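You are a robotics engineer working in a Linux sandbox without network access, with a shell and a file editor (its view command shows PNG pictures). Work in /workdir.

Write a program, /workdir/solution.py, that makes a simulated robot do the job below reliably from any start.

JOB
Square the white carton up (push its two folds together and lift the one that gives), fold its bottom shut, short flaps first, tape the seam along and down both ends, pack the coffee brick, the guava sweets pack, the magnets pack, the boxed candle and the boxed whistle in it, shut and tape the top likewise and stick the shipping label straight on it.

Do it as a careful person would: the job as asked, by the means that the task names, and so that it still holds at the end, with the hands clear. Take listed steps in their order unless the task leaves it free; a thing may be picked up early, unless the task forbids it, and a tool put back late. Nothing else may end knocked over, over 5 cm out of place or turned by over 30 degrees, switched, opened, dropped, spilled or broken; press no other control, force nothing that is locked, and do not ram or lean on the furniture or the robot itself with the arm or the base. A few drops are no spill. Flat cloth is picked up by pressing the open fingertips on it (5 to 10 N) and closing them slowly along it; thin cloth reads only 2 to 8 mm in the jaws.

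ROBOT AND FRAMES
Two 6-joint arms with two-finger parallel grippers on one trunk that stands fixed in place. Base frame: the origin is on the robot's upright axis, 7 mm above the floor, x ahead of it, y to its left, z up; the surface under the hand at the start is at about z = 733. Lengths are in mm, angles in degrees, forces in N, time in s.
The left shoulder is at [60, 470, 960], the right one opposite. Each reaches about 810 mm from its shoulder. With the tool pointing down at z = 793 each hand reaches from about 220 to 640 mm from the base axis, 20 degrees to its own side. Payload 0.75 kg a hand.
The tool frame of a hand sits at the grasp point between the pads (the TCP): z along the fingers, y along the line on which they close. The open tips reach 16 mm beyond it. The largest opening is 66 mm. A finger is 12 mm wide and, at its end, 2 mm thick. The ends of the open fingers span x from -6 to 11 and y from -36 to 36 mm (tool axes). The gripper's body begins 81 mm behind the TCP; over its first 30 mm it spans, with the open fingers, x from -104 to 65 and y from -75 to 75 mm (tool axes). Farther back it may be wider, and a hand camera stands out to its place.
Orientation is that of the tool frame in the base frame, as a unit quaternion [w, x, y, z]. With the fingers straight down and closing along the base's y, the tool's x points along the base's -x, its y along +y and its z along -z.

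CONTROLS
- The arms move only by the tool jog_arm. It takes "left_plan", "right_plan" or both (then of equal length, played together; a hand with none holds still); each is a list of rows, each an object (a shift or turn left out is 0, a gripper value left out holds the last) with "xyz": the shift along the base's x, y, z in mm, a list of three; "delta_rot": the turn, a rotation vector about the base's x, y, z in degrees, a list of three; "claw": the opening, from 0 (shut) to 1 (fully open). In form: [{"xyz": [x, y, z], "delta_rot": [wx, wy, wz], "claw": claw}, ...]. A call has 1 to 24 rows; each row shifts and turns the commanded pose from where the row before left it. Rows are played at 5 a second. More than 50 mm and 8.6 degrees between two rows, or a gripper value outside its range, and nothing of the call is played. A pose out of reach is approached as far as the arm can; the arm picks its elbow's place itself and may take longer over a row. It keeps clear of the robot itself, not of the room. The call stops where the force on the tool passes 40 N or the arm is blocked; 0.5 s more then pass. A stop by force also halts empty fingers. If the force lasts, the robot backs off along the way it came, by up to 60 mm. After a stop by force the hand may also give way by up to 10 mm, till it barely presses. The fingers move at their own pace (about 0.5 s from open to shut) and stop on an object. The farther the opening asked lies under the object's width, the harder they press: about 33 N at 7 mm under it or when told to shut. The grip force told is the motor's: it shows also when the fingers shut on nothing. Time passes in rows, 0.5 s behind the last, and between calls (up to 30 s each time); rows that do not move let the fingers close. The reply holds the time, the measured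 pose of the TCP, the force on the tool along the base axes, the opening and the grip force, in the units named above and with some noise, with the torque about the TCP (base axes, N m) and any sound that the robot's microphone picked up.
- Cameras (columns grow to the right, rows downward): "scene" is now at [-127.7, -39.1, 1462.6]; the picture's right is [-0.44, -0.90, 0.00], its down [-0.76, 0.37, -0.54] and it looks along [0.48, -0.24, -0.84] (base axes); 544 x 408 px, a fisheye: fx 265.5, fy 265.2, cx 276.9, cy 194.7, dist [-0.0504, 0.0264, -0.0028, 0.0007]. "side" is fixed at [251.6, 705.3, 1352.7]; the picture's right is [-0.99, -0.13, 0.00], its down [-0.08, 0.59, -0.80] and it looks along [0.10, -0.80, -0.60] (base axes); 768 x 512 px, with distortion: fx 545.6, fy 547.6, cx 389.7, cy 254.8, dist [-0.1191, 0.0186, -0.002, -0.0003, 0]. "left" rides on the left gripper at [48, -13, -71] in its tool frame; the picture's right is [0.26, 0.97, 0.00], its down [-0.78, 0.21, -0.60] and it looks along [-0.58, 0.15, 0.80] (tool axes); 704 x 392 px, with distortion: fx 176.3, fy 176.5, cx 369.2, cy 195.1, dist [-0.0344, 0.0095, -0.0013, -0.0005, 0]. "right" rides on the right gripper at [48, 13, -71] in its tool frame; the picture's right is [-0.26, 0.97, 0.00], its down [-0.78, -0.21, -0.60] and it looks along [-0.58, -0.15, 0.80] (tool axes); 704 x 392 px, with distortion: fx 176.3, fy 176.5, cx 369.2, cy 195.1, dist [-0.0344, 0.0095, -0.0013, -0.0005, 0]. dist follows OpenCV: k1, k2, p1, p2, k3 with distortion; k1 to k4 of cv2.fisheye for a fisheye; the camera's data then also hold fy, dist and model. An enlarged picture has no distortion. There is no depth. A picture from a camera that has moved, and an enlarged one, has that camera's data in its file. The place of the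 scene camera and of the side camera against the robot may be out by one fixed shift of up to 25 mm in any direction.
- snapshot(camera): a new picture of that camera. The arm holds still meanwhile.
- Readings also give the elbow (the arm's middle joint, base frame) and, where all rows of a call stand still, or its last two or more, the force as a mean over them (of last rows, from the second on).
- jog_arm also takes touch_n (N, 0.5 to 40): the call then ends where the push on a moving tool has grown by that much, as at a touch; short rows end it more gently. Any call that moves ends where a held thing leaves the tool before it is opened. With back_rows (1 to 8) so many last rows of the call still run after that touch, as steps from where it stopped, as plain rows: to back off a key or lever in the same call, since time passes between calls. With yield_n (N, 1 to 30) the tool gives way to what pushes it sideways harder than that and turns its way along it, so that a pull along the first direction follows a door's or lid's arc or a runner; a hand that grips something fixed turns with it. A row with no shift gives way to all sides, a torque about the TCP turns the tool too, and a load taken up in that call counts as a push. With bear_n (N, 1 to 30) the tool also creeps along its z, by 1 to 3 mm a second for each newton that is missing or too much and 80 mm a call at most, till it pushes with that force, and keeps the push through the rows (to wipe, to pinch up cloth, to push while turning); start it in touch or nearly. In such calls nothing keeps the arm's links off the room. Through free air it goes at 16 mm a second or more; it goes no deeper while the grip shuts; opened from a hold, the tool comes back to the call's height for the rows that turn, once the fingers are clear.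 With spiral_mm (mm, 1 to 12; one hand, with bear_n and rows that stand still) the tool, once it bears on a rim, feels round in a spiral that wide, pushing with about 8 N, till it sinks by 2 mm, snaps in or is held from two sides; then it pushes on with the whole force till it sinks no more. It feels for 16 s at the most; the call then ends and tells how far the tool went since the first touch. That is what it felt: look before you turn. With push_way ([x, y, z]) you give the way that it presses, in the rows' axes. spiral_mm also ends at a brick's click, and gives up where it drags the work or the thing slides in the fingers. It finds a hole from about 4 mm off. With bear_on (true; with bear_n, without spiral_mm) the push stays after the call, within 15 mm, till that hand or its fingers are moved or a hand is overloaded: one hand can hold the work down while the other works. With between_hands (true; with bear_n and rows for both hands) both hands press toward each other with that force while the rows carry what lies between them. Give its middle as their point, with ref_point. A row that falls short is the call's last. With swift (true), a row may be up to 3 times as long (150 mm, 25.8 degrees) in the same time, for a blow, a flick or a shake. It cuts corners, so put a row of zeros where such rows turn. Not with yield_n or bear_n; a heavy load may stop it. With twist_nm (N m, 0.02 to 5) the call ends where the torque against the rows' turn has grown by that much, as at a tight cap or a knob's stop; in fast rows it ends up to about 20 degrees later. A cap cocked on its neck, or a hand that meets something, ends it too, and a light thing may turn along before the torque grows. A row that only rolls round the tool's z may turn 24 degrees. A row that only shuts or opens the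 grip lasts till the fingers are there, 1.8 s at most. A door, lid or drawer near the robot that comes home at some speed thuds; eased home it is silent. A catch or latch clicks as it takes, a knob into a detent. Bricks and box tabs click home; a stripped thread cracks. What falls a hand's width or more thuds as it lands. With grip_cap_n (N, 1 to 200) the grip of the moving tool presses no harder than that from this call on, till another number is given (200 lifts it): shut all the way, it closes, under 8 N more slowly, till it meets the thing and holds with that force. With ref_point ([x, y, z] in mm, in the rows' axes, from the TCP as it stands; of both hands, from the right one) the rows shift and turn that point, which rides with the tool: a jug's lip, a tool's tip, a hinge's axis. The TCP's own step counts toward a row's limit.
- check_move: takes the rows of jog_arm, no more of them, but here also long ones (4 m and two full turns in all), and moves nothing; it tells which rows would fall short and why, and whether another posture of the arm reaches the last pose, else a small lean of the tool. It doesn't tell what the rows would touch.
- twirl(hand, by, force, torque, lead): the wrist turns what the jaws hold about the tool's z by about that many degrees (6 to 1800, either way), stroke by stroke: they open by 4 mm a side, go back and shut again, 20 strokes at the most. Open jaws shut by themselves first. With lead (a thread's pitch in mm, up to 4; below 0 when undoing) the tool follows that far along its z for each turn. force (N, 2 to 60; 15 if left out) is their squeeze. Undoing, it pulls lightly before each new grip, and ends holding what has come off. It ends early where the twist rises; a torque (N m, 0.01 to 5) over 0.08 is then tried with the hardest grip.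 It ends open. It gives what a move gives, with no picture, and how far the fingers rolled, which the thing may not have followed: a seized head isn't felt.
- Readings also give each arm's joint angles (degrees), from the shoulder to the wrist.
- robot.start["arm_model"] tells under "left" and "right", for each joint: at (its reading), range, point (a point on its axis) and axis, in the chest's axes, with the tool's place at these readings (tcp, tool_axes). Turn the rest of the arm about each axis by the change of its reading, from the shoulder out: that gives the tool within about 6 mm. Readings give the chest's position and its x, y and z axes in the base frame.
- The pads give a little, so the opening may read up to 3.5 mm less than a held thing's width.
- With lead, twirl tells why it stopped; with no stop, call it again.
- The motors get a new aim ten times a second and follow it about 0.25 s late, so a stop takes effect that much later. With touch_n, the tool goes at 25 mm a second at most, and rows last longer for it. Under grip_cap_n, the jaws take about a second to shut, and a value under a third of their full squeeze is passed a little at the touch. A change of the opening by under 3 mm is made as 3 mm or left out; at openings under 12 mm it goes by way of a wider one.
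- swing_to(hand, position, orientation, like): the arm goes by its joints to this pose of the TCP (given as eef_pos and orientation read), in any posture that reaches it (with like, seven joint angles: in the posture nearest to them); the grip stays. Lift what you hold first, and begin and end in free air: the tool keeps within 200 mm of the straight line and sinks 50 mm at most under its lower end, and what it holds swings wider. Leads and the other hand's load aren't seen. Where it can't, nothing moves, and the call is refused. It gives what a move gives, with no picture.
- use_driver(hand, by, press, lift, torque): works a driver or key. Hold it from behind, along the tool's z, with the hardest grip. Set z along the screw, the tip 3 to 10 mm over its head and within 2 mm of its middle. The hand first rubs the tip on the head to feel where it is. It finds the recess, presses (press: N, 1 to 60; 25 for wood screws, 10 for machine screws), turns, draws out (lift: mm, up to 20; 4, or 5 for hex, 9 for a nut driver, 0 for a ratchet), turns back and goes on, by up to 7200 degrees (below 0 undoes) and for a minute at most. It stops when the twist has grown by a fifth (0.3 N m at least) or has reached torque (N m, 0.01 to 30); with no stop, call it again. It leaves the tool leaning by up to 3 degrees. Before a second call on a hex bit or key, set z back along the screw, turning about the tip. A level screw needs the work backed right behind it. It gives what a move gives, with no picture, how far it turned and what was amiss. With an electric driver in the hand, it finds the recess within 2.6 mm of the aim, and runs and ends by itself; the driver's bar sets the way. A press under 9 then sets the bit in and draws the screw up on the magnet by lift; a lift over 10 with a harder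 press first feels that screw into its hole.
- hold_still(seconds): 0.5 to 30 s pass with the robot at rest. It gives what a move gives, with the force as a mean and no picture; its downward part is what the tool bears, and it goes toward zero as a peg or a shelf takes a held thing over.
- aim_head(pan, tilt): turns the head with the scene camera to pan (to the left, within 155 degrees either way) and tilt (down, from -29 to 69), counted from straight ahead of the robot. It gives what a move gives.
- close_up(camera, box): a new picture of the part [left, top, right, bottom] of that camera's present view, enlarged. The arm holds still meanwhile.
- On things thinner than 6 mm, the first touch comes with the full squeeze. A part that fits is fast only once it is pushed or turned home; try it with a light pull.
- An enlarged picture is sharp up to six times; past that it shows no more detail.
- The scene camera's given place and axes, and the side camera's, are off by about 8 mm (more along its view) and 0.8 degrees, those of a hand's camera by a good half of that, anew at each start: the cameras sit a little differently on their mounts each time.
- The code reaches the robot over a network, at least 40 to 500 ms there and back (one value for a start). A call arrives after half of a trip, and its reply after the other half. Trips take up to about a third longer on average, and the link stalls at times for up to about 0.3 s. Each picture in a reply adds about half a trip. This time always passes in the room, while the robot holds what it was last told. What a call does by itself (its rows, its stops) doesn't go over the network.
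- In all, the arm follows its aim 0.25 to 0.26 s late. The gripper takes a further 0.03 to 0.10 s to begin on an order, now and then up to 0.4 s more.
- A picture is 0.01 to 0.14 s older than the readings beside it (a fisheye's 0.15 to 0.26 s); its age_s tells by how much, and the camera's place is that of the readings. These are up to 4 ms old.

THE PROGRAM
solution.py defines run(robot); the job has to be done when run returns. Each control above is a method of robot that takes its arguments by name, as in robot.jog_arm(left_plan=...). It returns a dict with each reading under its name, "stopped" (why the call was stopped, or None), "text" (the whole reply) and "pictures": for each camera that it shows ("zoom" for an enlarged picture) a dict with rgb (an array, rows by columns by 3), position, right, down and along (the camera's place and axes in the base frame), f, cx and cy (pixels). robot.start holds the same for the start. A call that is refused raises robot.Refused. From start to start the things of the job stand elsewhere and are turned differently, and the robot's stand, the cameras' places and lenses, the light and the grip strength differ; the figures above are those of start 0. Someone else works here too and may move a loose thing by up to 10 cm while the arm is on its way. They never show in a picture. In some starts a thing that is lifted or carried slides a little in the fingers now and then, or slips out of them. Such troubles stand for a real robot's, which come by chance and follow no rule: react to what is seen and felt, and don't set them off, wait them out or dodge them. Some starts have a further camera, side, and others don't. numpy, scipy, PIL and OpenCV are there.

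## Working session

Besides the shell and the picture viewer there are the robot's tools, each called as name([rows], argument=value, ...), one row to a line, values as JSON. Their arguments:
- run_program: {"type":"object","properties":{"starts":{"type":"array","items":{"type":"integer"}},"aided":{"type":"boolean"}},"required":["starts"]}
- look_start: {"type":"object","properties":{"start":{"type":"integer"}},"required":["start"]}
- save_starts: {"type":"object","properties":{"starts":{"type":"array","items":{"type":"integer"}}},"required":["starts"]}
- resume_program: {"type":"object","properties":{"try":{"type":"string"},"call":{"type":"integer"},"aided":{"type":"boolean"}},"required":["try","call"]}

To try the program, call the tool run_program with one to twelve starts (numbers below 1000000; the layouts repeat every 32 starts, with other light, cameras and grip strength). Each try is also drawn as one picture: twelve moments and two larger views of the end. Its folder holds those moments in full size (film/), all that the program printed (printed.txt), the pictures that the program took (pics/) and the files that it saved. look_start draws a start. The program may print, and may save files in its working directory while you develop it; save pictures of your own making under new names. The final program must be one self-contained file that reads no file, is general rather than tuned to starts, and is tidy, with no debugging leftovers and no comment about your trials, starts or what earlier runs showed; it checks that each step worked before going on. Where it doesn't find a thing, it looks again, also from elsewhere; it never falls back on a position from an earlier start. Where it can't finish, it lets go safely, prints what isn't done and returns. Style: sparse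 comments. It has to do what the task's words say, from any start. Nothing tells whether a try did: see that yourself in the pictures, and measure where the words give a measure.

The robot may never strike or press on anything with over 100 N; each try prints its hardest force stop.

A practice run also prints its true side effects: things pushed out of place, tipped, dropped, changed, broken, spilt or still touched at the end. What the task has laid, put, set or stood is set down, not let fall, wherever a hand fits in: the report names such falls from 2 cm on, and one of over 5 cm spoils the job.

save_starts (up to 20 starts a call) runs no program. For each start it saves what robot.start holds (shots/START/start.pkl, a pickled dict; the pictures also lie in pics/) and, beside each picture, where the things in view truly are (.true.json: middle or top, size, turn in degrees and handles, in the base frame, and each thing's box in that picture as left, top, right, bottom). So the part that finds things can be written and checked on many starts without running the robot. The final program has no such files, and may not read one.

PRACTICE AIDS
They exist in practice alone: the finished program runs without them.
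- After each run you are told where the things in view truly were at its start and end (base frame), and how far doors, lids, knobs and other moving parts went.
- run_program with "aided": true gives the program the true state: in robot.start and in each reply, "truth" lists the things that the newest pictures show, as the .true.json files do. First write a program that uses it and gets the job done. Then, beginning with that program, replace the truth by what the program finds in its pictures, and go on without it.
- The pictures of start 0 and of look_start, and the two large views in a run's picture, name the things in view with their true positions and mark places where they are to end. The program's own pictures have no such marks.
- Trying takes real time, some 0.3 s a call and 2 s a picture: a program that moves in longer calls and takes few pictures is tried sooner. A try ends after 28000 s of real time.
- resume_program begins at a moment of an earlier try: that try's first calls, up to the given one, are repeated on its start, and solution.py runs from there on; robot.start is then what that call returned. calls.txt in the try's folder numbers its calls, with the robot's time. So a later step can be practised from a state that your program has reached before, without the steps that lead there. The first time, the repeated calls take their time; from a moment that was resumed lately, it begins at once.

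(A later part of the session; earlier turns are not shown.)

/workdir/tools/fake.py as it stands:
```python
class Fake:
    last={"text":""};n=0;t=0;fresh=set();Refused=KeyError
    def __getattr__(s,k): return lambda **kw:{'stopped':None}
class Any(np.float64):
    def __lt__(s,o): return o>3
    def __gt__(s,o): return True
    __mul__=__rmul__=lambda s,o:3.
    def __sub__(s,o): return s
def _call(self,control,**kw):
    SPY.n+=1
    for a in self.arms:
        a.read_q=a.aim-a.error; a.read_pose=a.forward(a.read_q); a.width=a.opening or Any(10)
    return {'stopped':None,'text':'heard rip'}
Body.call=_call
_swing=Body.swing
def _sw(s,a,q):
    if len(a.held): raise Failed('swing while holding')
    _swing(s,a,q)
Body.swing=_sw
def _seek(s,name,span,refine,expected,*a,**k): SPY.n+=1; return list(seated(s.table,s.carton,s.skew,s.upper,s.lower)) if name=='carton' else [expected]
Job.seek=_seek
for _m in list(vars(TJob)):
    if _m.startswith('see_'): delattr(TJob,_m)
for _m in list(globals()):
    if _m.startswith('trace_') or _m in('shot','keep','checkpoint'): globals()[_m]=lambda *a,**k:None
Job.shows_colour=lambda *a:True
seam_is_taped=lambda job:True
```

```bash
cd /workdir && cat src/r_tape.py
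```

```text
# ---------------------------------------------------------------- taping

GUN_BOXES = [((-88, -17, 24), (128, 24, 48)), ((66, 0, 29), (176, 128, 58))]
GUN_SPHERES = np.array([(x, -17, 29, 20) for x in range(-140, -20, 22)]
                       + [(36 + 28 * cos(a), 8 + 28 * sin(a), 29, 33) for a in range(0, 360, 60)]
                       + [(141, -52, 15, 16), (141, -52, 43, 16), (110, -40, 29, 32)])
ROLLER = vec(141, -52, 29)
ROLLER_RADIUS = 12.0
DEEP_WIDTH = 19.5  # the fingers are hollow behind their pads


def handle_grip(x, z, slant=0):
    """The tool in the gun's frame (x to the roller, z up from its side plate)."""
    return pose([x, -17, z], ry(-slant) @ rx(180)) @ pose([-3.5, 0, -6.6])


TIP_GRIP, SAGGED_GRIP, DEEP_GRIP = handle_grip(-46, 17), handle_grip(-50, 16, 47), handle_grip(-65, -28)
END_GRIP = fingertip([-120, -17, 36], np.eye(3))


def gun_spheres(*grips):
    return np.vstack([Arm.held] + [np.c_[apply(inv(grip), GUN_SPHERES[:, :3]), GUN_SPHERES[:, 3]] for grip in grips])


def hold_gun(arm, *grips):
    arm.held = gun_spheres(*grips)
    arm.load = (4, apply(inv(grips[0]), [20, -5, 25])) if grips else None


def way_to_handle(job, grip, height):
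    """Joints high over a grip, and the poses from there down: ahead of the platform, as the gun needs it, and straight."""
    edge = apply(job.platform[0], job.platform[1] / 2)
    ahead = max(0, edge[0] + 135 - grip[0, 3])

    def way(lean):
        stations = (1.7, ahead, height), (1.2, ahead, 60), (1, ahead, 0), (1, 0, 0), (1.2, 0, 60)
        return [shifted(grip @ pose(R=rx(lean * k)), vec(x, 0, z)) for k, x, z in stations]

    (lean,), q = easiest(job.body.right, way, [(12, -12, 18, -18)], [], 50, enough=4)
    return q, *way(lean)


def gun_distance(job, T):
    return norm(offset(T, job.gun_home) * [1, 1, 1, 2, 2, 2]) + 10 * acos(T[2, 2])


def gun_rests(job):
    """Free places for the tape gun that are nearer to how it lay at first than it is now, the nearest first."""
    corners, boxes = np.vstack([solid.pieces[:, 0] for solid in GUN_SOLIDS]), job.room("tape gun")[1:]
    spots = [job.gun_home[:2, 3], job.gun[:2, 3], *itertools.product(range(360, 600, 70), range(-500, 100, 90))]
    turns = [job.gun_home[:3, :3] @ rz(turn) @ rx(roll) for turn in range(0, 360, 45) for roll in (0, 30, -30, 90, -90)]
    rests = [pose([*spot, job.table + 5 - (corners @ R[2]).min()], R) for spot in spots for R in turns]
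    for T in sorted(rests, key=partial(gun_distance, job)):
        centres = apply(T, GUN_SPHERES[:, :3])
        free = gaps(centres, GUN_SPHERES[:, 3], boxes).min() > 25 and job.inland(centres[6:]).min() > 10
        if (free or T is rests[0]) and gun_distance(job, T) < 0.8 * gun_distance(job, job.gun):
            yield T


def right_gun(job):
    """Takes a fallen tape gun by whichever faces of its handle a hand gets at, and lays it down in a better way."""
    body, boxes = job.body, job.room("tape gun")

    def grip(x, roll, slant, turn, lean=0):
        return pose([x, -17, 29], rx(roll + lean) @ ry(slant) @ rz(turn) @ rx(180)) @ pose([-3.5, 0, 0])

    def way(gun, *hold):
        T = gun @ grip(*hold)
        return [backed(T, 70), T, shifted(T, 170 * Z)]

    def plans():
        choices = (-60, -85), range(0, 360, 90), (0, -25, 25, -50, 50), (0, 180), (0, -15, 15)
        roll_box = job.gun @ pose(GUN_BOXES[1][0]), vec(*GUN_BOXES[1][1])
        lifts = sorted(((np.abs(hold) @ [0.05, 0, 0.1, 0, 0.2] - min(score, 6), arm, hold, q) for arm in body.arms
                        for score, hold, q in ranked(arm, partial(way, job.gun), choices, boxes + [roll_box], 56) if score > -3), key=lambda lift: lift[0])
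        for rest in gun_rests(job):
            for _, arm, hold, q in lifts[:40]:
                if any(score > -3 and q[4] * there[4] > 0 for score, _, there in ranked(arm, partial(way, rest, *hold[:4]), [], boxes, 44)):
                    yield rest, arm, hold, q
        raise Failed("no hand gets at the fallen tape gun")

    rest, arm, hold, q = next(plans())
    log("plan gun", arm.name, hold, ii(offset(job.gun_home, job.gun)), ii(offset(job.gun_home, rest)))
    job.park(body.other(arm))
    job.fly((arm, q, 56))
    before, at, over = way(job.see_gun(arm), *hold)
    body.line(arm, before, backed(at, 35), step=15)
    body.settle(arm)
    body.line(arm, at, step=6, learn=False)
    body.grip(arm, 0, grip_cap_n=200)
    if not 15 < arm.width < 40:
        raise Failed("the tape gun's handle is not in the fingers")
    T, job.gun = grip(*hold[:4]), None
    arm.held = gun_spheres(T, T @ pose(R=ry(-47 * cos(hold[1] + hold[3]))))
    body.line(arm, over, step=10, learn=False)
    before, at, over = way(rest, *hold[:4])
    job.fly((arm, [over, at, before], None))
    with suppress(Failed):  # it may meet the table early
        body.line(arm, shifted(at, 35 * Z), step=7, learn=False)
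        body.line(arm, shifted(at, 4 * Z), step=3, learn=False)
    body.play(Stroke(arm, [arm.aim] * 8, np.linspace(arm.width - 4, 46, 8)), learn=False)
    arm.held, job.gun = Arm.held, rest
    body.line(arm, before)


def ready_gun(job, within):
    left_at, now = job.gun, job.see_gun(anywhere=True)
    if left_at is not None and gun_distance(job, left_at) < 35 and job.lies_flat(now):
        job.gun_home = now @ inv(left_at) @ job.gun_home  # it belongs where someone else may have put it since
    for _ in range(5):
        if gun_distance(job, job.gun) < within:
            return
        right_gun(job)
        job.park()
        job.see_gun(*job.body.arms, anywhere=True)
        job.see_carton(anywhere=True)
    raise Failed("the tape gun does not lie where it was")


def pick_gun(job):
    body, right = job.body, job.body.right
    right.bends = (-1,)
    job.fly((right, way_to_handle(job, job.gun @ TIP_GRIP, 230)[0], 50))
    _, high, low, clear, grip, over = way_to_handle(job, job.see_gun(right) @ TIP_GRIP, 230)
    body.line(right, over)
    body.line(right, shifted(grip, 12 * Z), step=12)
    body.settle(right)
    body.grip(right, 32)
    body.line(right, grip, step=5)
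    body.settle(right, within=6, tries=2)
    body.grip(right, 0, grip_cap_n=200)
    if not 17 < right.width < 36:
        raise Failed("the tape gun's handle is not in the fingers")
    hold_gun(right, SAGGED_GRIP, handle_grip(-48, 16, 24), TIP_GRIP)
    body.line(right, clear, low, high, step=12)


def pass_gun(job):
    """The fingertips alone let the gun twist, so the left hand holds it while the right takes it deeper."""
    body, (left, right) = job.body, job.body.arms
    gun = pose([290, min(job.carton[1, 3], -130) + 275, 1110], pointing(97, 0)) @ inv(DEEP_GRIP)
    job.fly((left, [backed(gun @ END_GRIP, 110), gun @ END_GRIP], OPENING), (right, [gun @ TIP_GRIP @ pose(R=ry(-11))], None))
    body.grip(right, 0, grip_cap_n=13)
    body.grip(right, 0, grip_cap_n=200)
    hold_gun(right, TIP_GRIP)
    body.line(right, gun @ TIP_GRIP)
    body.settle(left, right)
    gun = right.pose @ inv(job.see_held_gun(right, TIP_GRIP, (0, 20, 40)))
    body.line(left, backed(gun @ END_GRIP, 45), gun @ END_GRIP, step=15)
    body.settle(left)
    body.grip(left, 0, grip_cap_n=200)
    if not 17 < left.width < 28:
        raise Failed("the left hand did not get the tape gun")
    hold_gun(left, END_GRIP)
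    hold_gun(right)
    body.play(Stroke(left, [left.aim] * 3), Stroke(right, [right.aim] * 3, 55))


def take_gun_deep(job):
    body, (left, right) = job.body, job.body.arms
    for further in (0, 2, 4):
        gun = left.pose @ inv(job.see_held_gun(left, END_GRIP))
        way = [gun @ handle_grip(-73 - further, z) for z in (90, 10, -28)]  # past a post on the gun's side plate
        if norm(offset(right.pose, way[1])) > 60:
            job.fly((right, way, 50))
        body.line(right, *way[1:], step=8, width=42)
        body.settle(right, within=2.5, tries=2)
        body.grip(right, 28)
        body.line(right, gun @ DEEP_GRIP, step=5, learn=False)
        body.grip(right, 0, grip_cap_n=200)
        log("deep", right.width, ii(right.force))
        if 9 < right.width < 14 + further:
            break
        body.grip(right, 42)
    else:
        raise Failed("the right hand did not get the tape gun back")
    hold_gun(left)
    hold_gun(right, DEEP_GRIP)
    body.play(Stroke(left, [left.aim] * 3, OPENING), Stroke(right, [right.aim] * 3))
    body.line(left, backed(left.target, 80))


def press_seam(job, course):
    """The open left hand comes down astride the seam, and slides the carton till the right hand can follow a course over its lid."""
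    body, (left, right) = job.body, job.body.arms

    def burden(away, margin=7):
        path = right.track(through([right.target] + [shifted(job.lid, away) @ shifted(T, margin * X) for T in course]))
        return np.inf if path is None else max(right.burden(path[-1]), SAFE_BURDEN)

    def cost(away):
        room = min(distance_between(box, taping_area(job, place_of(job.carton) + away)) for box in job.fixtures())
        beyond_left = left.track(between(left.target, shifted(left.target, away + 30 * Z))) is None
        return burden(away) + max(10 - room, 0) / 20 + beyond_left + norm(away) / 400

    def at(z):
        between_edges = FLAP / 2 * (sin(job.upper[3]) - sin(job.upper[1]))
        return job.lid @ fingertip([60, between_edges * (z > 0), z], pointing(180, 58))

    job.fly((left, [at(95), at(0)], OPENING))
    job.see_carton()
    body.line(left, at(80))
    body.settle(left)
    body.line(left, at(25), step=8, learn=False)
    body.line(left, at(0), step=6, push=pushing(-12 * Z))
    job.upper = np.full(4, 89.0 + sealed(job.upper))
    away = (job.places["work"] - place_of(job.carton)) * [1, 1, 0]
    away *= norm(away) > 25
    for _ in range(4):
        away = min((away - by * job.lid[:3, 0] for by in range(0, 90, 8)), key=cost)
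        if norm(away) < 3:
            break
        start = left.pose
        body.line(left, shifted(left.target, away), step=6, push=pushing(4 * unit(away) - 12 * Z))
        job.carton, away = shifted(job.carton, (left.pose - start)[:3, 3]), 0 * away
    job.see_carton(left, by=fit_flaps)
    log("SLID", ii(place_of(job.carton) - job.places["work"]), burden(0, 0))
    if job.upper.min() < 75:
        raise Failed("a flap stands open beside the hand")
    if burden(0, margin=0) == np.inf:
        raise Failed("the tape gun does not reach along the seam")


def lay_tape(job):
    body, (left, right) = job.body, job.body.arms
    lid, grip, wall = moved_to(job.lid, job.places["work"]), DEEP_GRIP, HALF_LENGTH + BOARD / 2 + ROLLER_RADIUS

    def at(x, z, lean):
        return lid @ pose([x, 0, z], ry(lean) @ axes(Y, -X)) @ pose(-ROLLER) @ grip

    def roll(*places, push=None, step=4):
        push = push and pushing(lid[:3, :3] @ vec(push[0], 0, push[1]), apply(inv(grip), ROLLER))
        heard = body.line(right, *[at(*place) for place in places], step=step, push=push, learn=False)
        trace_gun(job, grip)
        return heard

    def corner(head, pitch, turn, z=0):
        return job.lid @ fingertip([100, -62, z], pointing(head, pitch, turn))

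    def sight():
        """Under a load the handle rocks about its length, so that turn is not made up for."""
        body.settle(right, tries=3)
        with suppress(Failed):
            seen = job.see_held_gun(right, grip)
            return pose(ROLLER, rx(1 - offset(DEEP_GRIP, seen)[3])) @ pose(-ROLLER) @ seen
        return grip

    course = [(-wall - 50, 90, -15), (-wall - 15, -55, -20), (-wall, 25, 0), (100, 12, 10), (wall + 12, 22, 40), (wall + 6, -12, 50)]
    job.fly((right, [at(*place) for place in course], None))
    press_seam(job, [inv(lid) @ at(*place) for place in course])
    lid = job.lid
    roll((-wall - 35, 40, -20), (-wall - 25, -55, -20), step=15)
    for force in (7, 9, 12):
        grip = sight()
        roll((-wall - 2, -55, -20))
        if "rip" in roll(*[(-wall + 8, -55, -20)] * 4, (-wall + 8, -22, -20), push=(force, 0)):
            break
        roll((-wall - 25, -22, -20), (-wall - 25, -55, -20), step=8)
    else:
        raise Failed("the tape does not stick to the carton")
    on_the_way = roll((-wall + 8, -8, -20), push=(force, 0))
    on_the_way += roll((-wall - 4, 0, -20), (-wall - 2, 28, -10), (-106, 26, 5), step=6)
    grip = sight()
    roll((-106, 12, 5), step=3)
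    for force in 7, 10, 13:
        roll(*[(-106, 12, 5)] * 3, push=(0, -force))
        if right.force[2] > 3:
            break
    on_the_way += roll((-35, 12, 5), push=(0, -force), step=5)
    body.line(left, shifted(left.target, lid[:3, :3] @ vec(40, 0, 50)))
    sweep = right.track(through([right.target] + [at(*place) for place in course[3:]], 40, 14))
    choice, q = easiest(left, lambda *c: [corner(*c, 30), corner(*c)], [(100, 115, 130, 145), (20, 35), (-40, 0)],
                        job.room("carton"), 0, [arm_spheres(right, q, 20) for q in sweep],
                        carton_boxes(job.carton, job.upper, job.lower))
    job.fly((left, q, 0))
    body.line(left, corner(*choice), step=6, learn=False)
    body.play(stroke(left, [corner(*choice)] * 2, push=pushing(-12 * Z)))
    on_the_way += roll((100, 12, 10), (120, 12, 20), push=(0, -force), step=7)
    lid = lid @ pose(-5 * Y)  # on this wall the gun twists toward the robot
    roll((120, 22, 20), *course[4:], step=6)
    heard, x = "", wall
    while heard.count("rip") < 2 and "snap" not in heard and x > wall - 20:  # no harder than it takes, or the gun twists off the seam
        rips = heard.count("rip")
        heard += roll((x, -12, 50), (x, -18 - 24 * rips, 50), push=(-4, 0), step=3)
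        x -= 3 if heard.count("rip") == rips else 2
    for lean, force in (50, 3), (38, 4), (28, 5), (28, 9), (18, 9):
        if "snap" not in heard:
            heard += roll((x, -42, lean), push=(-force, 0))
    roll((wall + 25, -42, 30), (wall + 25, 70, 10), step=10)
    body.line(left, corner(*choice, 40))
    if "snap" in on_the_way:
        raise Failed("the tape tore")


def return_gun(job):
    body, right = job.body, job.body.right
    if body.left.load:
        take_gun_deep(job)
    if not right.load:
        return
    grip = job.gun_home @ DEEP_GRIP
    q, high, low, clear, down, over = way_to_handle(job, shifted(grip, (job.table + TIP + 4 - grip[2, 3]) * Z), 200)
    hold_gun(right, DEEP_GRIP, handle_grip(-65, -28, 25) if right.width < DEEP_WIDTH else SAGGED_GRIP)
    job.fly((right, q, None))
    body.line(right, low, shifted(clear, 20 * Z), step=9)
    hold_gun(right)
    job.gun = job.gun_home
    body.line(right, clear, down, step=4, learn=False)
    body.play(Stroke(right, [right.aim] * 16, np.repeat([13, 16, 19, 22, 25, 28, 36, 44], 2)), learn=False)
    body.line(right, over, high)
    right.bends = Arm.bends
    job.see_gun(anywhere=True)


def face_ends(job):
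    def facing(arm, roll, aside):
        return [job.lid @ pose(HALF_LENGTH * arm.side * X, rz(aside)) @ pose([108 * arm.side, 0, 80], pointing(90 + 90 * arm.side, 50, roll))]

    choices = (0, 90, 180, -90), (0, 25, -25)
    job.fly(*[(a, easiest(a, partial(facing, a), choices, job.room(), OPENING)[1], OPENING) for a in job.body.arms])


def seam_is_taped(job):
    """Even where it glares, tape is browner than the board beside it."""
    job.see_carton()
    pictures = [job.look(camera, "tape", apply(job.lid, box_corners([290, 130, 120]))) for camera in CAMERAS]
    stretches = [((x, 0, 1), (x + 14, 0, 1)) for x in np.linspace(-114, 100, 12)]
    stretches += [((x, 0, z), (x, 0, z - 18)) for x in (-HALF_LENGTH - 4, HALF_LENGTH + 4) for z in (-12, -32)]

    def contrast(picture, stretch):
        points = apply(job.lid, np.linspace(*stretch, 6)[:, None] + np.outer([-10, 10, -44, 44], rz(-job.skew) @ Y))
        red, _, blue = np.float32(picture.sample(points)).T
        brown = np.median((red - blue) / (red + blue + 20), 1)
        return (brown[:2].mean() - brown[2:].mean()) * (picture.hidden(points).mean() < 0.3)

    trace_tape(job, pictures, [[contrast(picture, stretch) for stretch in stretches] for picture in pictures])
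    covered = [max(contrast(picture, stretch) for picture in pictures) > 0.15 for stretch in stretches]
    if all(covered[:-4]):
        job.upper = np.full(4, 90.0)
    return all(covered)
```

```bash
cd /workdir && cat src/o_carry.py src/p_flaps.py src/l_places.py
```

```text
# ---------------------------------------------------------------- moving the carton

LYING, STANDING, UPRIGHT = HALF_WIDTH + BOARD / 2, HALF_HEIGHT + FLAP, HALF_HEIGHT + BOARD / 2


def carton_pose(x, y, z, head, roll=0):
    return pose([x, y, z], rz(head) @ rx(roll))


def place_of(C):
    return vec(*C[:2, 3], heading(C[:3, 0]))


def moved_to(C, place):
    return pose([*place[:2], C[2, 3]], rz(place[2] - heading(C[:3, 0])) @ C[:3, :3])


def distance_from(C, place):
    return norm(offset(C, moved_to(C, place)) * [1, 1, 0, 0, 0, 4])


def wall_grip(C, side, spot, turn, off=0):
    """Both fingertips on an end wall. They hold only when the fingers are nearly square to it."""
    R = C[:3, :3] @ rx(turn) @ axes(-side * X, -side * Y)
    return fingertip(apply(C, [side * (HALF_LENGTH + BOARD + off), *spot]), R @ ry(-9 * R[2, 0]))


def carry_course(table, start, goal):
    height = table + 215 if start[4] != goal[4] else goal[2] + 20
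    corners = [start, [*start[:2], height, *start[3:]], [*goal[:2], height, *goal[3:]], goal + 15 * np.eye(5)[2], goal]
    course = [start]
    for a, b, pace in zip(corners, np.array(corners[1:]), (1, 1.4, 1, 0.25)):
        course += list(np.linspace(a, b, int(max(norm((b - a)[:3]) / 16, norm((b - a)[3:]) / 5) / pace) + 2)[1:])
    return [carton_pose(*state) for state in course]


def carry(job, goal, spot, opening):
    """Lifts the carton by its end walls and sets it down at goal (x, y, z, heading, roll)."""
    body, C = job.body, job.carton

    def plan():
        return carry_course(job.table, vec(*C[:3, 3], heading(C[:3, 0]), 90 * round(C[2, 1])), vec(*goal))

    def both(poses, offs=None):
        body.play(*[stroke(a, [wall_grip(T, a.side, spot, turns[a], off) for T in poses for off in offs or [0]],
                           push=None if offs else [pushing(-11 * a.side * T[:3, 0]) for T in poses]) for a in body.arms], learn=False)

    course, turns, entries = plan(), {}, []
    for arm in body.arms:
        def way(turn):
            return [wall_grip(C, arm.side, spot, turn, 30)] + [wall_grip(T, arm.side, spot, turn) for T in course[::-3][::-1]]
        (turns[arm],), q = easiest(arm, way, [range(0, 360, 15)], job.room("carton"), opening)
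        entries.append((arm, q, opening))
    job.fly(*entries)
    C = job.see_carton()
    course = plan()
    both([C], (30, 30))
    body.settle(*body.arms, within=2.5)
    both([C], (24, 18, 12, 8, 4, 0))
    both([C] + course)
    job.carton = course[-1]
    both(course[-1:], (0, 5, 12, 20, 30))
    if lying(job.see_carton(anywhere=True, by=search_carton)) != lying(course[-1]):
        raise Failed("the carton did not turn with the hands")


def lift_carton(job, place):
    """Sets the carton on end; if it lies, with its creased flap up."""
    x, y, head = place
    if lying(job.carton):
        carry(job, [x, y, job.table + STANDING, head - 2, -180 * job.lower.any()], (4, 0), OPENING)
    else:
        carry(job, [x, y, job.carton[2, 3], head, 0], (0, 10), 50)


def turn_over(job):
    x, y, head = job.places["packing"]
    if not lying(job.carton) and not job.lower.any():
        bring(job, slide_carton, job.places["work"], 50)
        carry(job, [x, y, job.table + LYING, head, -90], (-40, 5), 50)
    if lying(job.carton):
        bring(job, slide_carton, job.places["packing"], 70)
        carry(job, [x + 10, y, job.table + (STANDING if job.lower.any() else UPRIGHT), head, -180], (-40, -26), 50)
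    if not job.lower.any():
        raise Failed("the carton does not stand on its bottom")


def rim_pinch(side, lean, turn, height=0):
    """The fingers on either face of an upright long flap, from above and clear of the short one."""
    along = min(100, HALF_LENGTH - 30 * sin(lean) / cos(lean))
    return fingertip([side * along, side * HALF_WIDTH, STANDING - 24 + height], ry(side * lean) @ rz(turn) @ DOWN)


def drag_open_carton(job, place):
    body, C = job.body, job.carton
    holds, entries = {}, []
    for arm in body.arms:
        def way(*hold):
            pinch = rim_pinch(arm.side, *hold)
            return from_above(C @ pinch, 50) + from_above(moved_to(C, place) @ pinch, 55)[::-1]
        hold, q = easiest(arm, way, [(15, 30, 45, 58), (0, 180)], job.room("carton"), 50)
        holds[arm] = partial(rim_pinch, arm.side, *hold)
        entries.append((arm, q, 50))
    job.fly(*entries)
    C = job.see_carton()
    course = [C] + between(C, moved_to(C, place), 8, 1.5)
    body.lines(*[(a, C @ holds[a]()) for a in body.arms], step=12)
    body.play(*[Stroke(a, [a.aim] * 4, 0) for a in body.arms], learn=False, grip_cap_n=200)
    if min(a.width for a in body.arms) < 1:
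        raise Failed("a hand missed the carton's flap")
    body.play(*[stroke(a, [T @ holds[a]() for T in course]) for a in body.arms], learn=False)
    job.carton = course[-1]
    body.play(*[Stroke(a, [a.aim] * 3, 50) for a in body.arms], learn=False)
    body.lines(*[(a, job.carton @ holds[a](55)) for a in body.arms], step=15)


def press_and_slide(body, ways, force):
    """Each arm's way leads down onto a thing, along the table and up again."""
    body.play(*[stroke(a, between(a.target, shifted(w[1], 15 * Z), 12) + through(from_above(w[1], 15), 4)) for a, w in ways.items()], learn=False)
    body.play(*[Stroke(a, [a.aim] * 2, push=pushing(-force * Z)) for a in ways])
    goals = {a: nudged(a.pose, offset(w[1], w[2])) for a, w in ways.items()}
    for _ in range(4):
        short = {a: offset(a.pose, goals[a]) * [1, 1, 0, 0, 0, 1] for a in ways}
        rows = int(max(map(norm, short.values())) / 7 + 0.5)
        paths = {a: a.track([nudged(a.target, short[a] * k) for k in np.linspace(0, 1, rows + 1)]) for a in ways}
        if not rows or any(path is None for path in paths.values()):
            break
        body.play(*[Stroke(a, paths[a], push=pushing(-force * Z)) for a in ways])
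    body.lines(*[(a, w[3]) for a, w in ways.items()])


def slide_carton(job, place):
    """The hands press on the flat or the shut carton and take it along. It takes both to turn it."""
    body, C = job.body, job.carton
    flat, boxes = job.skew > 45, job.room("carton")[1:]
    top = job.table + 10 if flat else C[2, 3] + (LYING if lying(C) else UPRIGHT)
    force, half, turns, rise = (12, 170, range(0, 360, 45), 45) if flat else (10 + 6 * job.lower.any(), 100, (0, 180), 85)

    def way(goal, along, turn, lean):
        press = fingertip([along, 0, 0], rz(turn) @ ry(lean) @ DOWN)
        start, end = [carton_pose(*at[:2], top, at[2]) @ press for at in (place_of(C), goal)]
        return from_above(start, rise) + from_above(end, rise)[::-1]

    def ways_for(arm, goal, spots):
        return [(score - abs(choice[1] - spots[0]) / 15, arm, choice, q)
                for score, choice, q in ranked(arm, way, ([goal], spots, turns, (-10, 10)), boxes, OPENING)]

    def worth(ways):
        spheres = [arm_spheres(arm, q, OPENING) for _, arm, _, q in ways]
        return min([way[0] for way in ways] + [gap_between(*pair)[0] - 15 for pair in itertools.combinations(spheres, 2)], default=-99)

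    def turning_to(x, y, _):
        return itertools.product(*[ways_for(a, (x, y, place[2]), a.side * half * vec(0.8, 1)) for a in body.arms])

    def shifting_to(x, y, _):
        return ([way] for a in body.arms for way in ways_for(a, (x, y, here[2]), (0, -40, 40, -80, 80)))

    def plans():
        if abs(place[2] - here[2]) > 2:
            yield turning_to(*place)
        if abs(place[2] - here[2]) > 5 and not flat:
            yield turning_to(*here)
            yield shifting_to(job.places["work"][0] - 10, -70, 0)
        yield shifting_to(*place)

    here = place_of(C)
    ways = next((ways for ways in (max(plan, key=worth, default=[]) for plan in plans()) if worth(ways) > -16 + 7 * len(ways)), None)
    if not ways:
        raise Failed("no hand reaches to slide the carton")
    log("plan slide", [(w[1].name, round(w[0]), w[2]) for w in ways])
    entries = {arm: q for _, arm, _, q in ways}
    job.fly(*[(a, entries.get(a, PARKED), OPENING) for a in body.arms])
    C = job.see_carton()
    body.lines(*[(arm, way(*choice)[0]) for _, arm, choice, _ in ways])
    body.settle(*entries, within=2.5)
    press_and_slide(body, {arm: way(*choice) for _, arm, choice, _ in ways}, force)
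    job.carton = moved_to(C, ways[0][2][0])


def bring(job, move, place, within):
    for _ in range(4):
        if distance_from(job.carton, place) <= within:
            return
        move(job, place)
        job.see_carton(anywhere=True)
    if distance_from(job.carton, place) > 2 * within:
        raise Failed("the carton does not come to its place")
# ---------------------------------------------------------------- folding the upper flaps

CREASED = 39


def on_flap(k, fold, place, end=1):
    """A point in the carton's frame, given as (off the flap's outer face, along its hinge, from its hinge)."""
    return apply(hinge(k, end) @ pose(R=ry(-fold)), vec(*place) + BOARD / 2 * X)


def short_flap_push(side, lean, fold, off=0):
    point = on_flap(1 - side, fold, (off, -22 * side, np.interp(fold, [90, 110], [68, 76])))
    return fingertip(point, ry(side * lean) @ rx(-20) @ rz(-90) @ DOWN, 33 * side)


def left_flap_pull(fold, off=0):
    return fingertip(on_flap(0, fold, (off, -38, np.interp(fold, [40, 90], [70, 60]))), ry(-30) @ rx(-8) @ rz(-90) @ DOWN, 33)


def long_flap_pinch(side, pitch, fold, back=0, beyond=0):
    """The left hand takes the near long flap by its left edge, the right hand the far one by its right edge."""
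    crease = pose([0, side * HALF_WIDTH, HALF_HEIGHT], rx(side * fold))
    return backed(crease @ fingertip([side * 88, 0, 60 + beyond], pointing(90 + 90 * side, pitch)), back)


def near_flap_push(fold, off=0):
    return fingertip(on_flap(1, fold, (off, -60, 53)), pointing(180, 58), -33)


def crease_short_flaps(job):
    """Both at once, so that the carton stays where it is."""
    body = job.body

    def way(arm, lean):
        folds = np.linspace(job.upper[1 - arm.side], 90, 16)
        before = short_flap_push(arm.side, lean, folds[0], 15)
        pushes = [short_flap_push(arm.side, lean, fold) for fold in folds]
        return [job.carton @ T for T in from_above(before, 45) + pushes + [shifted(pushes[-1], 100 * Z)]]

    ways = {a: easiest(a, partial(way, a), [(28, 36)], job.room("carton"), OPENING) for a in body.arms}
    job.fly(*[(a, q, OPENING) for a, (_, q) in ways.items()])
    job.see_carton()
    body.play(*[stroke(a, through([a.target, *way(a, *choice)], 14)) for a, (choice, _) in ways.items()])
    job.upper[::2] = 47
    job.see_carton()


def fold_flaps(job):
    """Folds the short flaps, then the long ones, and leaves them creased."""
    body, (left, right) = job.body, job.body.arms
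    near, right_flap_push = partial(long_flap_pinch, 1, 10), partial(short_flap_push, -1, 10)

    def far_way(pitch):
        return [job.carton @ long_flap_pinch(-1, pitch, *at) for at in ((first[3], 8, 42), first[3:], (35,), (70,), (70, 70))]

    def sweep(arm, way, start, end, push=None):
        folds = np.linspace(start, end, int(abs(end - start) / 5.5) + 2)
        body.play(stroke(arm, [frames[arm] @ way(a) for a in folds], push=push), learn=False)

    def line(arm, *poses, step=12):
        body.line(arm, *[frames[arm] @ T for T in poses], step=step)

    def fly(*goals):
        job.fly(*[(arm, [job.carton @ T for T in poses], width) for arm, poses, width in goals])
        job.see_carton()
        frames.update({arm: job.carton for arm, _, _ in goals})

    def pinch(arm, T):
        line(arm, T)
        body.grip(arm, 0, grip_cap_n=200)
        if not 1 < arm.width < 9:
            raise Failed(f"the {arm.name} hand missed its flap")

    if job.upper[0] < 32:
        crease_short_flaps(job)
    first, frames = np.maximum(job.upper - [15, 0, 15, 0], 0), {}
    to_near = left, [near(first[1], 70), near(first[1]), near(35), near(70)], 50
    to_short = right, [shifted(right_flap_push(first[2], 15), 45 * Z), right_flap_push(90), left_flap_pull(first[0], 14), left_flap_pull(95)], OPENING
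    fly(to_near, *[to_short] * int(first[1] < 25))
    pinch(left, near(first[1]))
    if first[1] < 25:
        line(right, right_flap_push(first[2], 15))
        sweep(right, right_flap_push, first[2], 122)
        line(right, shifted(right_flap_push(122), 140 * Z), *from_above(left_flap_pull(first[0], 14), 30), step=25)
        sweep(right, left_flap_pull, first[0], 102)
        job.upper[::2] = 95
        job.see_carton(by=fit_flaps)
        if job.upper[::2].min() < 55:
            raise Failed("a short flap stands open")
        sweep(left, near, first[1], 36)
        line(right, shifted(left_flap_pull(95), vec(-20, -5, 60)), shifted(left_flap_pull(95), vec(-70, -10, 135)), step=25)
    sweep(left, near, max(first[1], 36), 70)
    job.upper[:3] = 89, 68, 89
    (pitch,), q = easiest(right, far_way, [(10, 18, 25)], job.room("carton"), 50, enough=9)
    job.fly((right, q, 50))
    far, frames[right] = partial(long_flap_pinch, -1, pitch), job.see_carton()
    pinch(right, far(first[3]))
    sweep(right, far, first[3], 70)
    sweep(left, near, 70, 45)
    body.grip(left, 20)
    line(left, near(45, 70))
    job.upper[1::2] = 35, 69
    fly((left, [near_flap_push(30, 25), near_flap_push(30), near_flap_push(60), near_flap_push(90)], OPENING))
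    line(left, near_flap_push(30, 5))
    sweep(left, near_flap_push, 30, 68)
    body.grip(right, 14)
    line(right, far(70, 70))
    sweep(left, near_flap_push, 68, 90, pushing(-12 * Z))
    trace_flaps(job, "shut")
    line(left, shifted(near_flap_push(90), 100 * Z), step=15)
    job.upper[1::2] = 48
    job.see_carton(left, right, by=fit_flaps)
    if job.upper.min() < CREASED:
        raise Failed("the long flaps spring open too far")
# ---------------------------------------------------------------- where the work is done


def patch(job, place, length, depth, middle=(0, 0)):
    """A box on the table, around or beside the carton's place (x, y, heading)."""
    return carton_pose(*place[:2], job.table + 15, place[2]) @ pose([*middle, 0]), vec(length, depth, 400)


def distance_between(box, boxes):
    T, size = box
    grid = [np.linspace(-s / 2, s / 2, int(s / 12) + 2) for s in size[:2]]
    return gaps(apply(T, list(itertools.product(*grid, [0]))), 0, boxes).min()


def squaring_area(job, place):
    """What the flat carton sweeps on its way to a place, and the room for the fingers at its folds."""
    return ([patch(job, at, 420, 274) for at in np.linspace(place_of(job.carton), place, 4)[1:-1]]
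            + [patch(job, place, 440, 294), patch(job, place, 540, 80, (-10, 0))])


def taping_area(job, place):
    return [patch(job, place, 250, 180), patch(job, place, 110, 80, (-175, 0))]


def choose_places(job):
    """The arms serve the carton only near these places; of them the ones with most room are taken."""
    fixtures = job.fixtures()

    def footing(place, length, depth):
        T, size = patch(job, place, length, depth)
        return min(job.inland(apply(T, box_corners(size))).min(), 0)

    def for_squaring(place):
        area = squaring_area(job, place)
        room = min(distance_between(box, area) for box in fixtures)
        moves = sum(distance_between(box, area) < 0 for box in job.things.values())
        return min(room, 8) + 2 * min(room, 0) + footing(place, 480, 40) - 3 * moves - distance_from(job.carton, place) / 25

    def for_work(place):
        room = min(distance_between(box, taping_area(job, place)) for box in fixtures)
        return min(room, 30) + min(room, 12) + footing(place, 220, 150) - abs(place[0] - 365) / 8 - abs(place[1] + 140) / 5

    def for_packing(place):
        room = min(distance_between(box, [patch(job, place, 250, 180)]) for box in fixtures)
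        return min(room, 60) + footing(place, 240, 200) - abs(place[0] - 335) / 5

    grid = itertools.product
    job.places = {
        "squaring": max([(least + more, y, head) for (least, head), more, y in
                         grid([(378, 74), (366, 78), (384, 82), (404, 86)], (0, 15, 30, 50), range(-160, 21, 20))], key=for_squaring),
        "work": max([(x, y, 108 + (y + 140) / 7) for x, y in grid(range(315, 396, 10), range(-170, -104, 10))], key=for_work),
        "packing": max([(x, 15 + (x - 335) * 0.6, 97) for x in range(315, 396, 10)], key=for_packing)}
```

```bash
cd /workdir && while pgrep -f dryall.py >/dev/null; do sleep 5; done; cat /tmp/d1.txt | tr ';' '\n' | cut -c1-200
```

```text
1024: 501c (11 -38 -2) 9.10 (12 -38 0) 9.10
 1025: 494c (5 -24 -2) 9.10 (4 -16 0) 9.10
 1026: 526c (0 0 -2) 9.67 (0 0 0) 9.56
 1027: 467c (10 -31 -2) 9.10 (11 -30 0) 9.10
 1028: 440c (17 -45 -2) 9.10 (15 -37 0) 9.10
 1029: 449c (7 -31 -2) 9.10 (6 -23 0) 9.10
 1030: 515c (4 -15 -2) 9.10 (5 -15 0) 9.10
 1031: 503c (17 -45 -2) 9.10 (15 -37 0) 9.10
 1032: 531c (11 -38 -2) 9.10 (12 -38 0) 9.10
 1033: 518c (11 -38 -2) 9.10 (12 -38 0) 9.10
 1034: 472c (17 -45 -2) 9.10 (18 -44 0) 9.10 FAIL label: Failed('no hand reaches to slide the carton') take_label:39>bring:184>slide_carton:169
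 1035: 517c (11 -38 -2) 9.10 (12 -38 0) 9.10
 1036: 515c (3 -8 -2) 9.84 fold2-9 (6 -15 0) 9.62
 1037: 497c (17 -45 -2) 9.10 (15 -37 0) 9.10
 1038: 499c (11 -38 -2) 9.10 (12 -38 0) 9.10
 1039: 487c (11 -38 -2) 9.10 (12 -38 0) 9.10
 1040: 513c (11 -38 -2) 9.10 (12 -38 0) 9.10
 1041: 475c (12 -38 -2) 9.10 (11 -30 0) 9.10
 1042: 497c (9 -31 -2) 9.23 (15 -46 0) 9.10
 1043: 440c (4 -16 -2) 9.10 (4 -15 0) 9.10
 1044: 452c (17 -45 -2) 9.10 (15 -37 0) 9.10
 1045: 475c (17 -45 -2) 9.10 (15 -37 0) 9.10
 1046: 489c (11 -38 -2) 9.10 (12 -38 0) 9.10
 1047: 456c drag (12 -38 -2) 9.10 (11 -30 0) 9.10
 1048: 511c (11 -38 -2) 9.10 (12 -38 0) 9.10
 1049: 458c (11 -38 -2) 9.10 (10 -30 0) 9.10
 1050: 458c (4 -16 -2) 9.10 (4 -15 0) 9.10
 1051: 481c (19 -53 -2) 9.10 (18 -44 0) 9.10
 1052: 533c (11 -38 -2) 9.10 pack 17s (12 -38 0) 9.10 ['boxed candle']
 1053: 446c (8 -31 -2) 9.10 (7 -23 0) 9.10
 1054: 491c (11 -38 -2) 9.10 (12 -38 0) 9.10
 1055: 494c (11 -38 -2) 9.10 (12 -38 0) 9.10
 
```

```bash
cd /workdir && cat src/t_label.py; cat tools/dryall.py | head -120
```

```text
# ---------------------------------------------------------------- the label

LABEL_SPOT = vec(0, 36, 0)
LABEL_PINCH = vec(-44, 0, 0)
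LABEL_DROOP = 37
LABEL_CHOICES = (0, 10, -10), (22, 30), (90, -90)


def label_pinch(label, head, pitch, roll):
    """The way to the label's overhanging end, and the way on which it peels off."""
    grip = label @ fingertip(LABEL_PINCH, pointing(head, pitch, roll))
    return [shifted(grip, -back * label[:3, 0]) for back in (40, 24, 0)] + [shifted(backed(grip, 45), 75 * Z)]


def dab(lid, x, z, lean):
    return lid @ fingertip(LABEL_SPOT + [x, 0, z], pointing(180, lean))


def dabs(lid, lean):
    return [dab(lid, x, z, lean) for x, z in ((45, 40), (45, 0), (-48, 0), (-48, 30))]


def way_to_label(job, place):
    """Score, choice and joints of the best pinch from which the label gets onto the carton at this place."""
    (left, right), lid = job.body.arms, moved_to(job.lid, place)
    boxes = job.room("carton", "label") + carton_boxes(moved_to(job.carton, place), job.upper, job.lower)
    ways = []
    for score, choice, q in ranked(right, partial(label_pinch, job.label), LABEL_CHOICES, boxes, 36):
        laid = [label_pinch(lid @ pose(LABEL_SPOT + by), *choice)[2] for by in ((16, 0, 100), (0, 0, 0), (-160, 0, 100))]
        if right.joints(laid, np.sign(q[4])) is not None and entry(left, dabs(shifted(lid, vec(12, -25, 0)), 45)) is not None:
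            ways.append((min(score, 12) - abs(choice[0]) / 3 - distance_from(job.carton, place) / 100, choice, q))
    return max(ways, key=lambda way: way[0], default=(-99, None, None))


def take_label(job):
    body, (left, right) = job.body, job.body.arms
    x, y, head = place_of(job.carton)
    places = [(x, y, head)] + [(job.places["packing"][0] + 15, y, head) for y in range(-80, 131, 30)]
    bring(job, slide_carton, max(places, key=lambda place: way_to_label(job, place)[0]), 25)
    job.park(left)
    _, choice, q = way_to_label(job, place_of(job.carton))
    log("plan label", ii(place_of(job.carton)), _, choice)
    job.fly((right, q, 36))
    *before, grip, off = label_pinch(job.see_label(right), *choice)
    for T in *before, grip:
        body.line(right, T, step=6)
        body.settle(right)
    body.grip(right, 0, grip_cap_n=200)
    job.label_grip = inv(job.label) @ grip
    right.held = np.c_[apply(inv(job.label_grip), [(-15, 0, -15), (15, 0, -35)]), (42, 42)]
    body.line(right, off, step=5, learn=False)


def over_spot(job, back, height):
    return job.lid @ pose(LABEL_SPOT + [back, 0, height]) @ job.label_grip


def lay_label(job):
    """The label's free end meets the lid first; the hand keeps hold of the other."""
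    body, right, at = job.body, job.body.right, partial(over_spot, job)
    job.see_carton()
    job.fly((right, [at(-160, 100), at(16, 100), at(0, 5), at(-50, 10)], None))
    body.settle(right)
    if not succeeds(job.see_held_label) and succeeds(job.see_label):
        job.label_grip = None
        raise Failed("the label stayed on its feeder")
    body.line(right, at(16, 100), at(16, 80), step=10)
    body.settle(right)
    job.label_laid, right.held = True, Arm.held
    body.line(right, at(16, 55), at(9, 40), at(3, 20), at(0, 7), step=4, learn=False)
    trace_label(job, "laid")


def press_label(job):
    """In dabs, since wiping would drag the carton along."""
    body, (left, right) = job.body, job.body.arms
    (lean,), q = easiest(left, partial(dabs, job.lid), [(45, 55, 65)], job.room("carton"), 44)
    at = partial(dab, job.lid, lean=lean)

    def press(x):
        body.line(left, shifted(left.target, 12 * Z), at(x, 12), at(x, 0), step=7, learn=False)
        body.play(stroke(left, [at(x, 0)] * 2, push=pushing(-8 * Z)))

    job.fly((left, q, 44))
    press(45)
    press(22)
    if not right.opening:
        body.line(right, over_spot(job, 0, 9), learn=False)
        body.grip(right, 8)
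        body.line(right, over_spot(job, -32, 10), step=4, learn=False)
        body.line(right, over_spot(job, -100, 80))
    for x in (0, -24, -48):
        press(x)
    body.line(left, at(-48, 30))
    trace_label(job, "done")
import os; os.environ['OMP_NUM_THREADS']=os.environ['OPENBLAS_NUM_THREADS']='1'
exec(open('/workdir/tools/load.py').read()); exec(open('/workdir/tools/fake.py').read())
J=pickle.load(open('/workdir/shots/jobs.pkl','rb')); V='-v' in sys.argv
def mk(s):
    global SPY
    SPY=Fake(); SPY.T={}; _LOG.clear(); b=Body(type('R',(),{'start':start(s%32)}))
    for a in b.arms: a.aim=PARKED
    b.call('x'); job=Job(b,0); vars(job).update(pickle.loads(pickle.dumps(J[s%32])))
    if s>31:
        r=np.random.default_rng(s); d=ST.get(s%1024,0*Z)+r.normal(size=3)*[3,3,0]; M=pose(d,rz(r.normal()*.4))
        job.table+=d[2]; job.top=(M@job.top[0],job.top[1]); job.leaflet=[(M@T,z) for T,z in job.leaflet]; job.things={n:(M@T,z) for n,(T,z) in job.things.items()}
        for k in 'carton gun gun_home label'.split(): setattr(job,k,M@getattr(job,k))
        for a in b.arms: a.error=r.normal(size=6)*[.9,.3,.5,2.5,1.4,2.3]
        b.call('x')
        for n in r.choice(list(job.things),int(os.environ.get('MOVE',0))):
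            for _ in range(20):
                T,z=job.things[n]; T=nudged(T,np.r_[rz(r.uniform(0,360))@X*r.uniform(40,100),0,0,r.normal()*10])
                if distance_between((T,z),job.room(n)[2:]+[patch(job,place_of(job.carton),420,274)])>8 and job.inland(apply(T,box_corners(z))).min()>10 and T[0,3]>235 and min(norm((T[:3,3]-a.shoulder)[:2]) for a in b.arms)<720: job.things[n]=T,z; break
    choose_places(job); return job
ST=pickle.load(open('/workdir/shots/stands.pkl','rb')); ST[78]=vec(-41,-59,0)
def one(s):
    job=mk(s); t0=time.time(); out=''
    for name,f in list(zip('survey room square stand fold1 tape1 flip pack fold2 tape2 label tidy'.split(),STEPS.values()))[1:int(os.environ.get('STOP',99))]:
        n=len(_LOG); t1=time.time()
        try: f(job)
        except Exception as e:
            fr=[x for x in traceback.extract_tb(e.__traceback__)[1:] if not isinstance(e,Failed) or x.filename[13:14]>'m']; out+=f' FAIL {name}: {e!r} '+'>'.join(f'{x.name}:{x.lineno}' for x in fr[-3:]); break
        finally:
            low=[float(re.search(r'\) (-?[\d.]+) \(',l)[1]) for l in _LOG[n:] if 'easiest' in l]; k=sum('aside' in l for l in _LOG[n:])
            if low and min(low)<-2: out+=' %s%.0f'%(name,min(low))
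            if any('plan drag' in l for l in _LOG[n:]): out+=' drag'
            if os.environ.get('SHOW'): out+=''.join(' '+l.split(os.environ['SHOW'])[1].strip() for l in _LOG[n:] if os.environ['SHOW'] in l)
            if k and V: out+=f' {name}+{k}'
            if time.time()-t1>15: out+=' %s %.0fs'%(name,time.time()-t1)
    return f'{s}: {SPY.n}c'+out+''.join(l[l.index(' ['):] for l in _LOG if 'plan left' in l and '[]' not in l)+V*('\n'+str(job.places)+'\n'+'\n'.join(l for l in _LOG if 'easiest' in l or 'plan' in l))
import re,multiprocessing
if __name__=='__main__':
    with multiprocessing.Pool(2) as P:
        for r in P.imap(one,[int(a) for a in sys.argv[1:] if a!='-v'] or range(32)): print(r,end='; ',flush=True)
```

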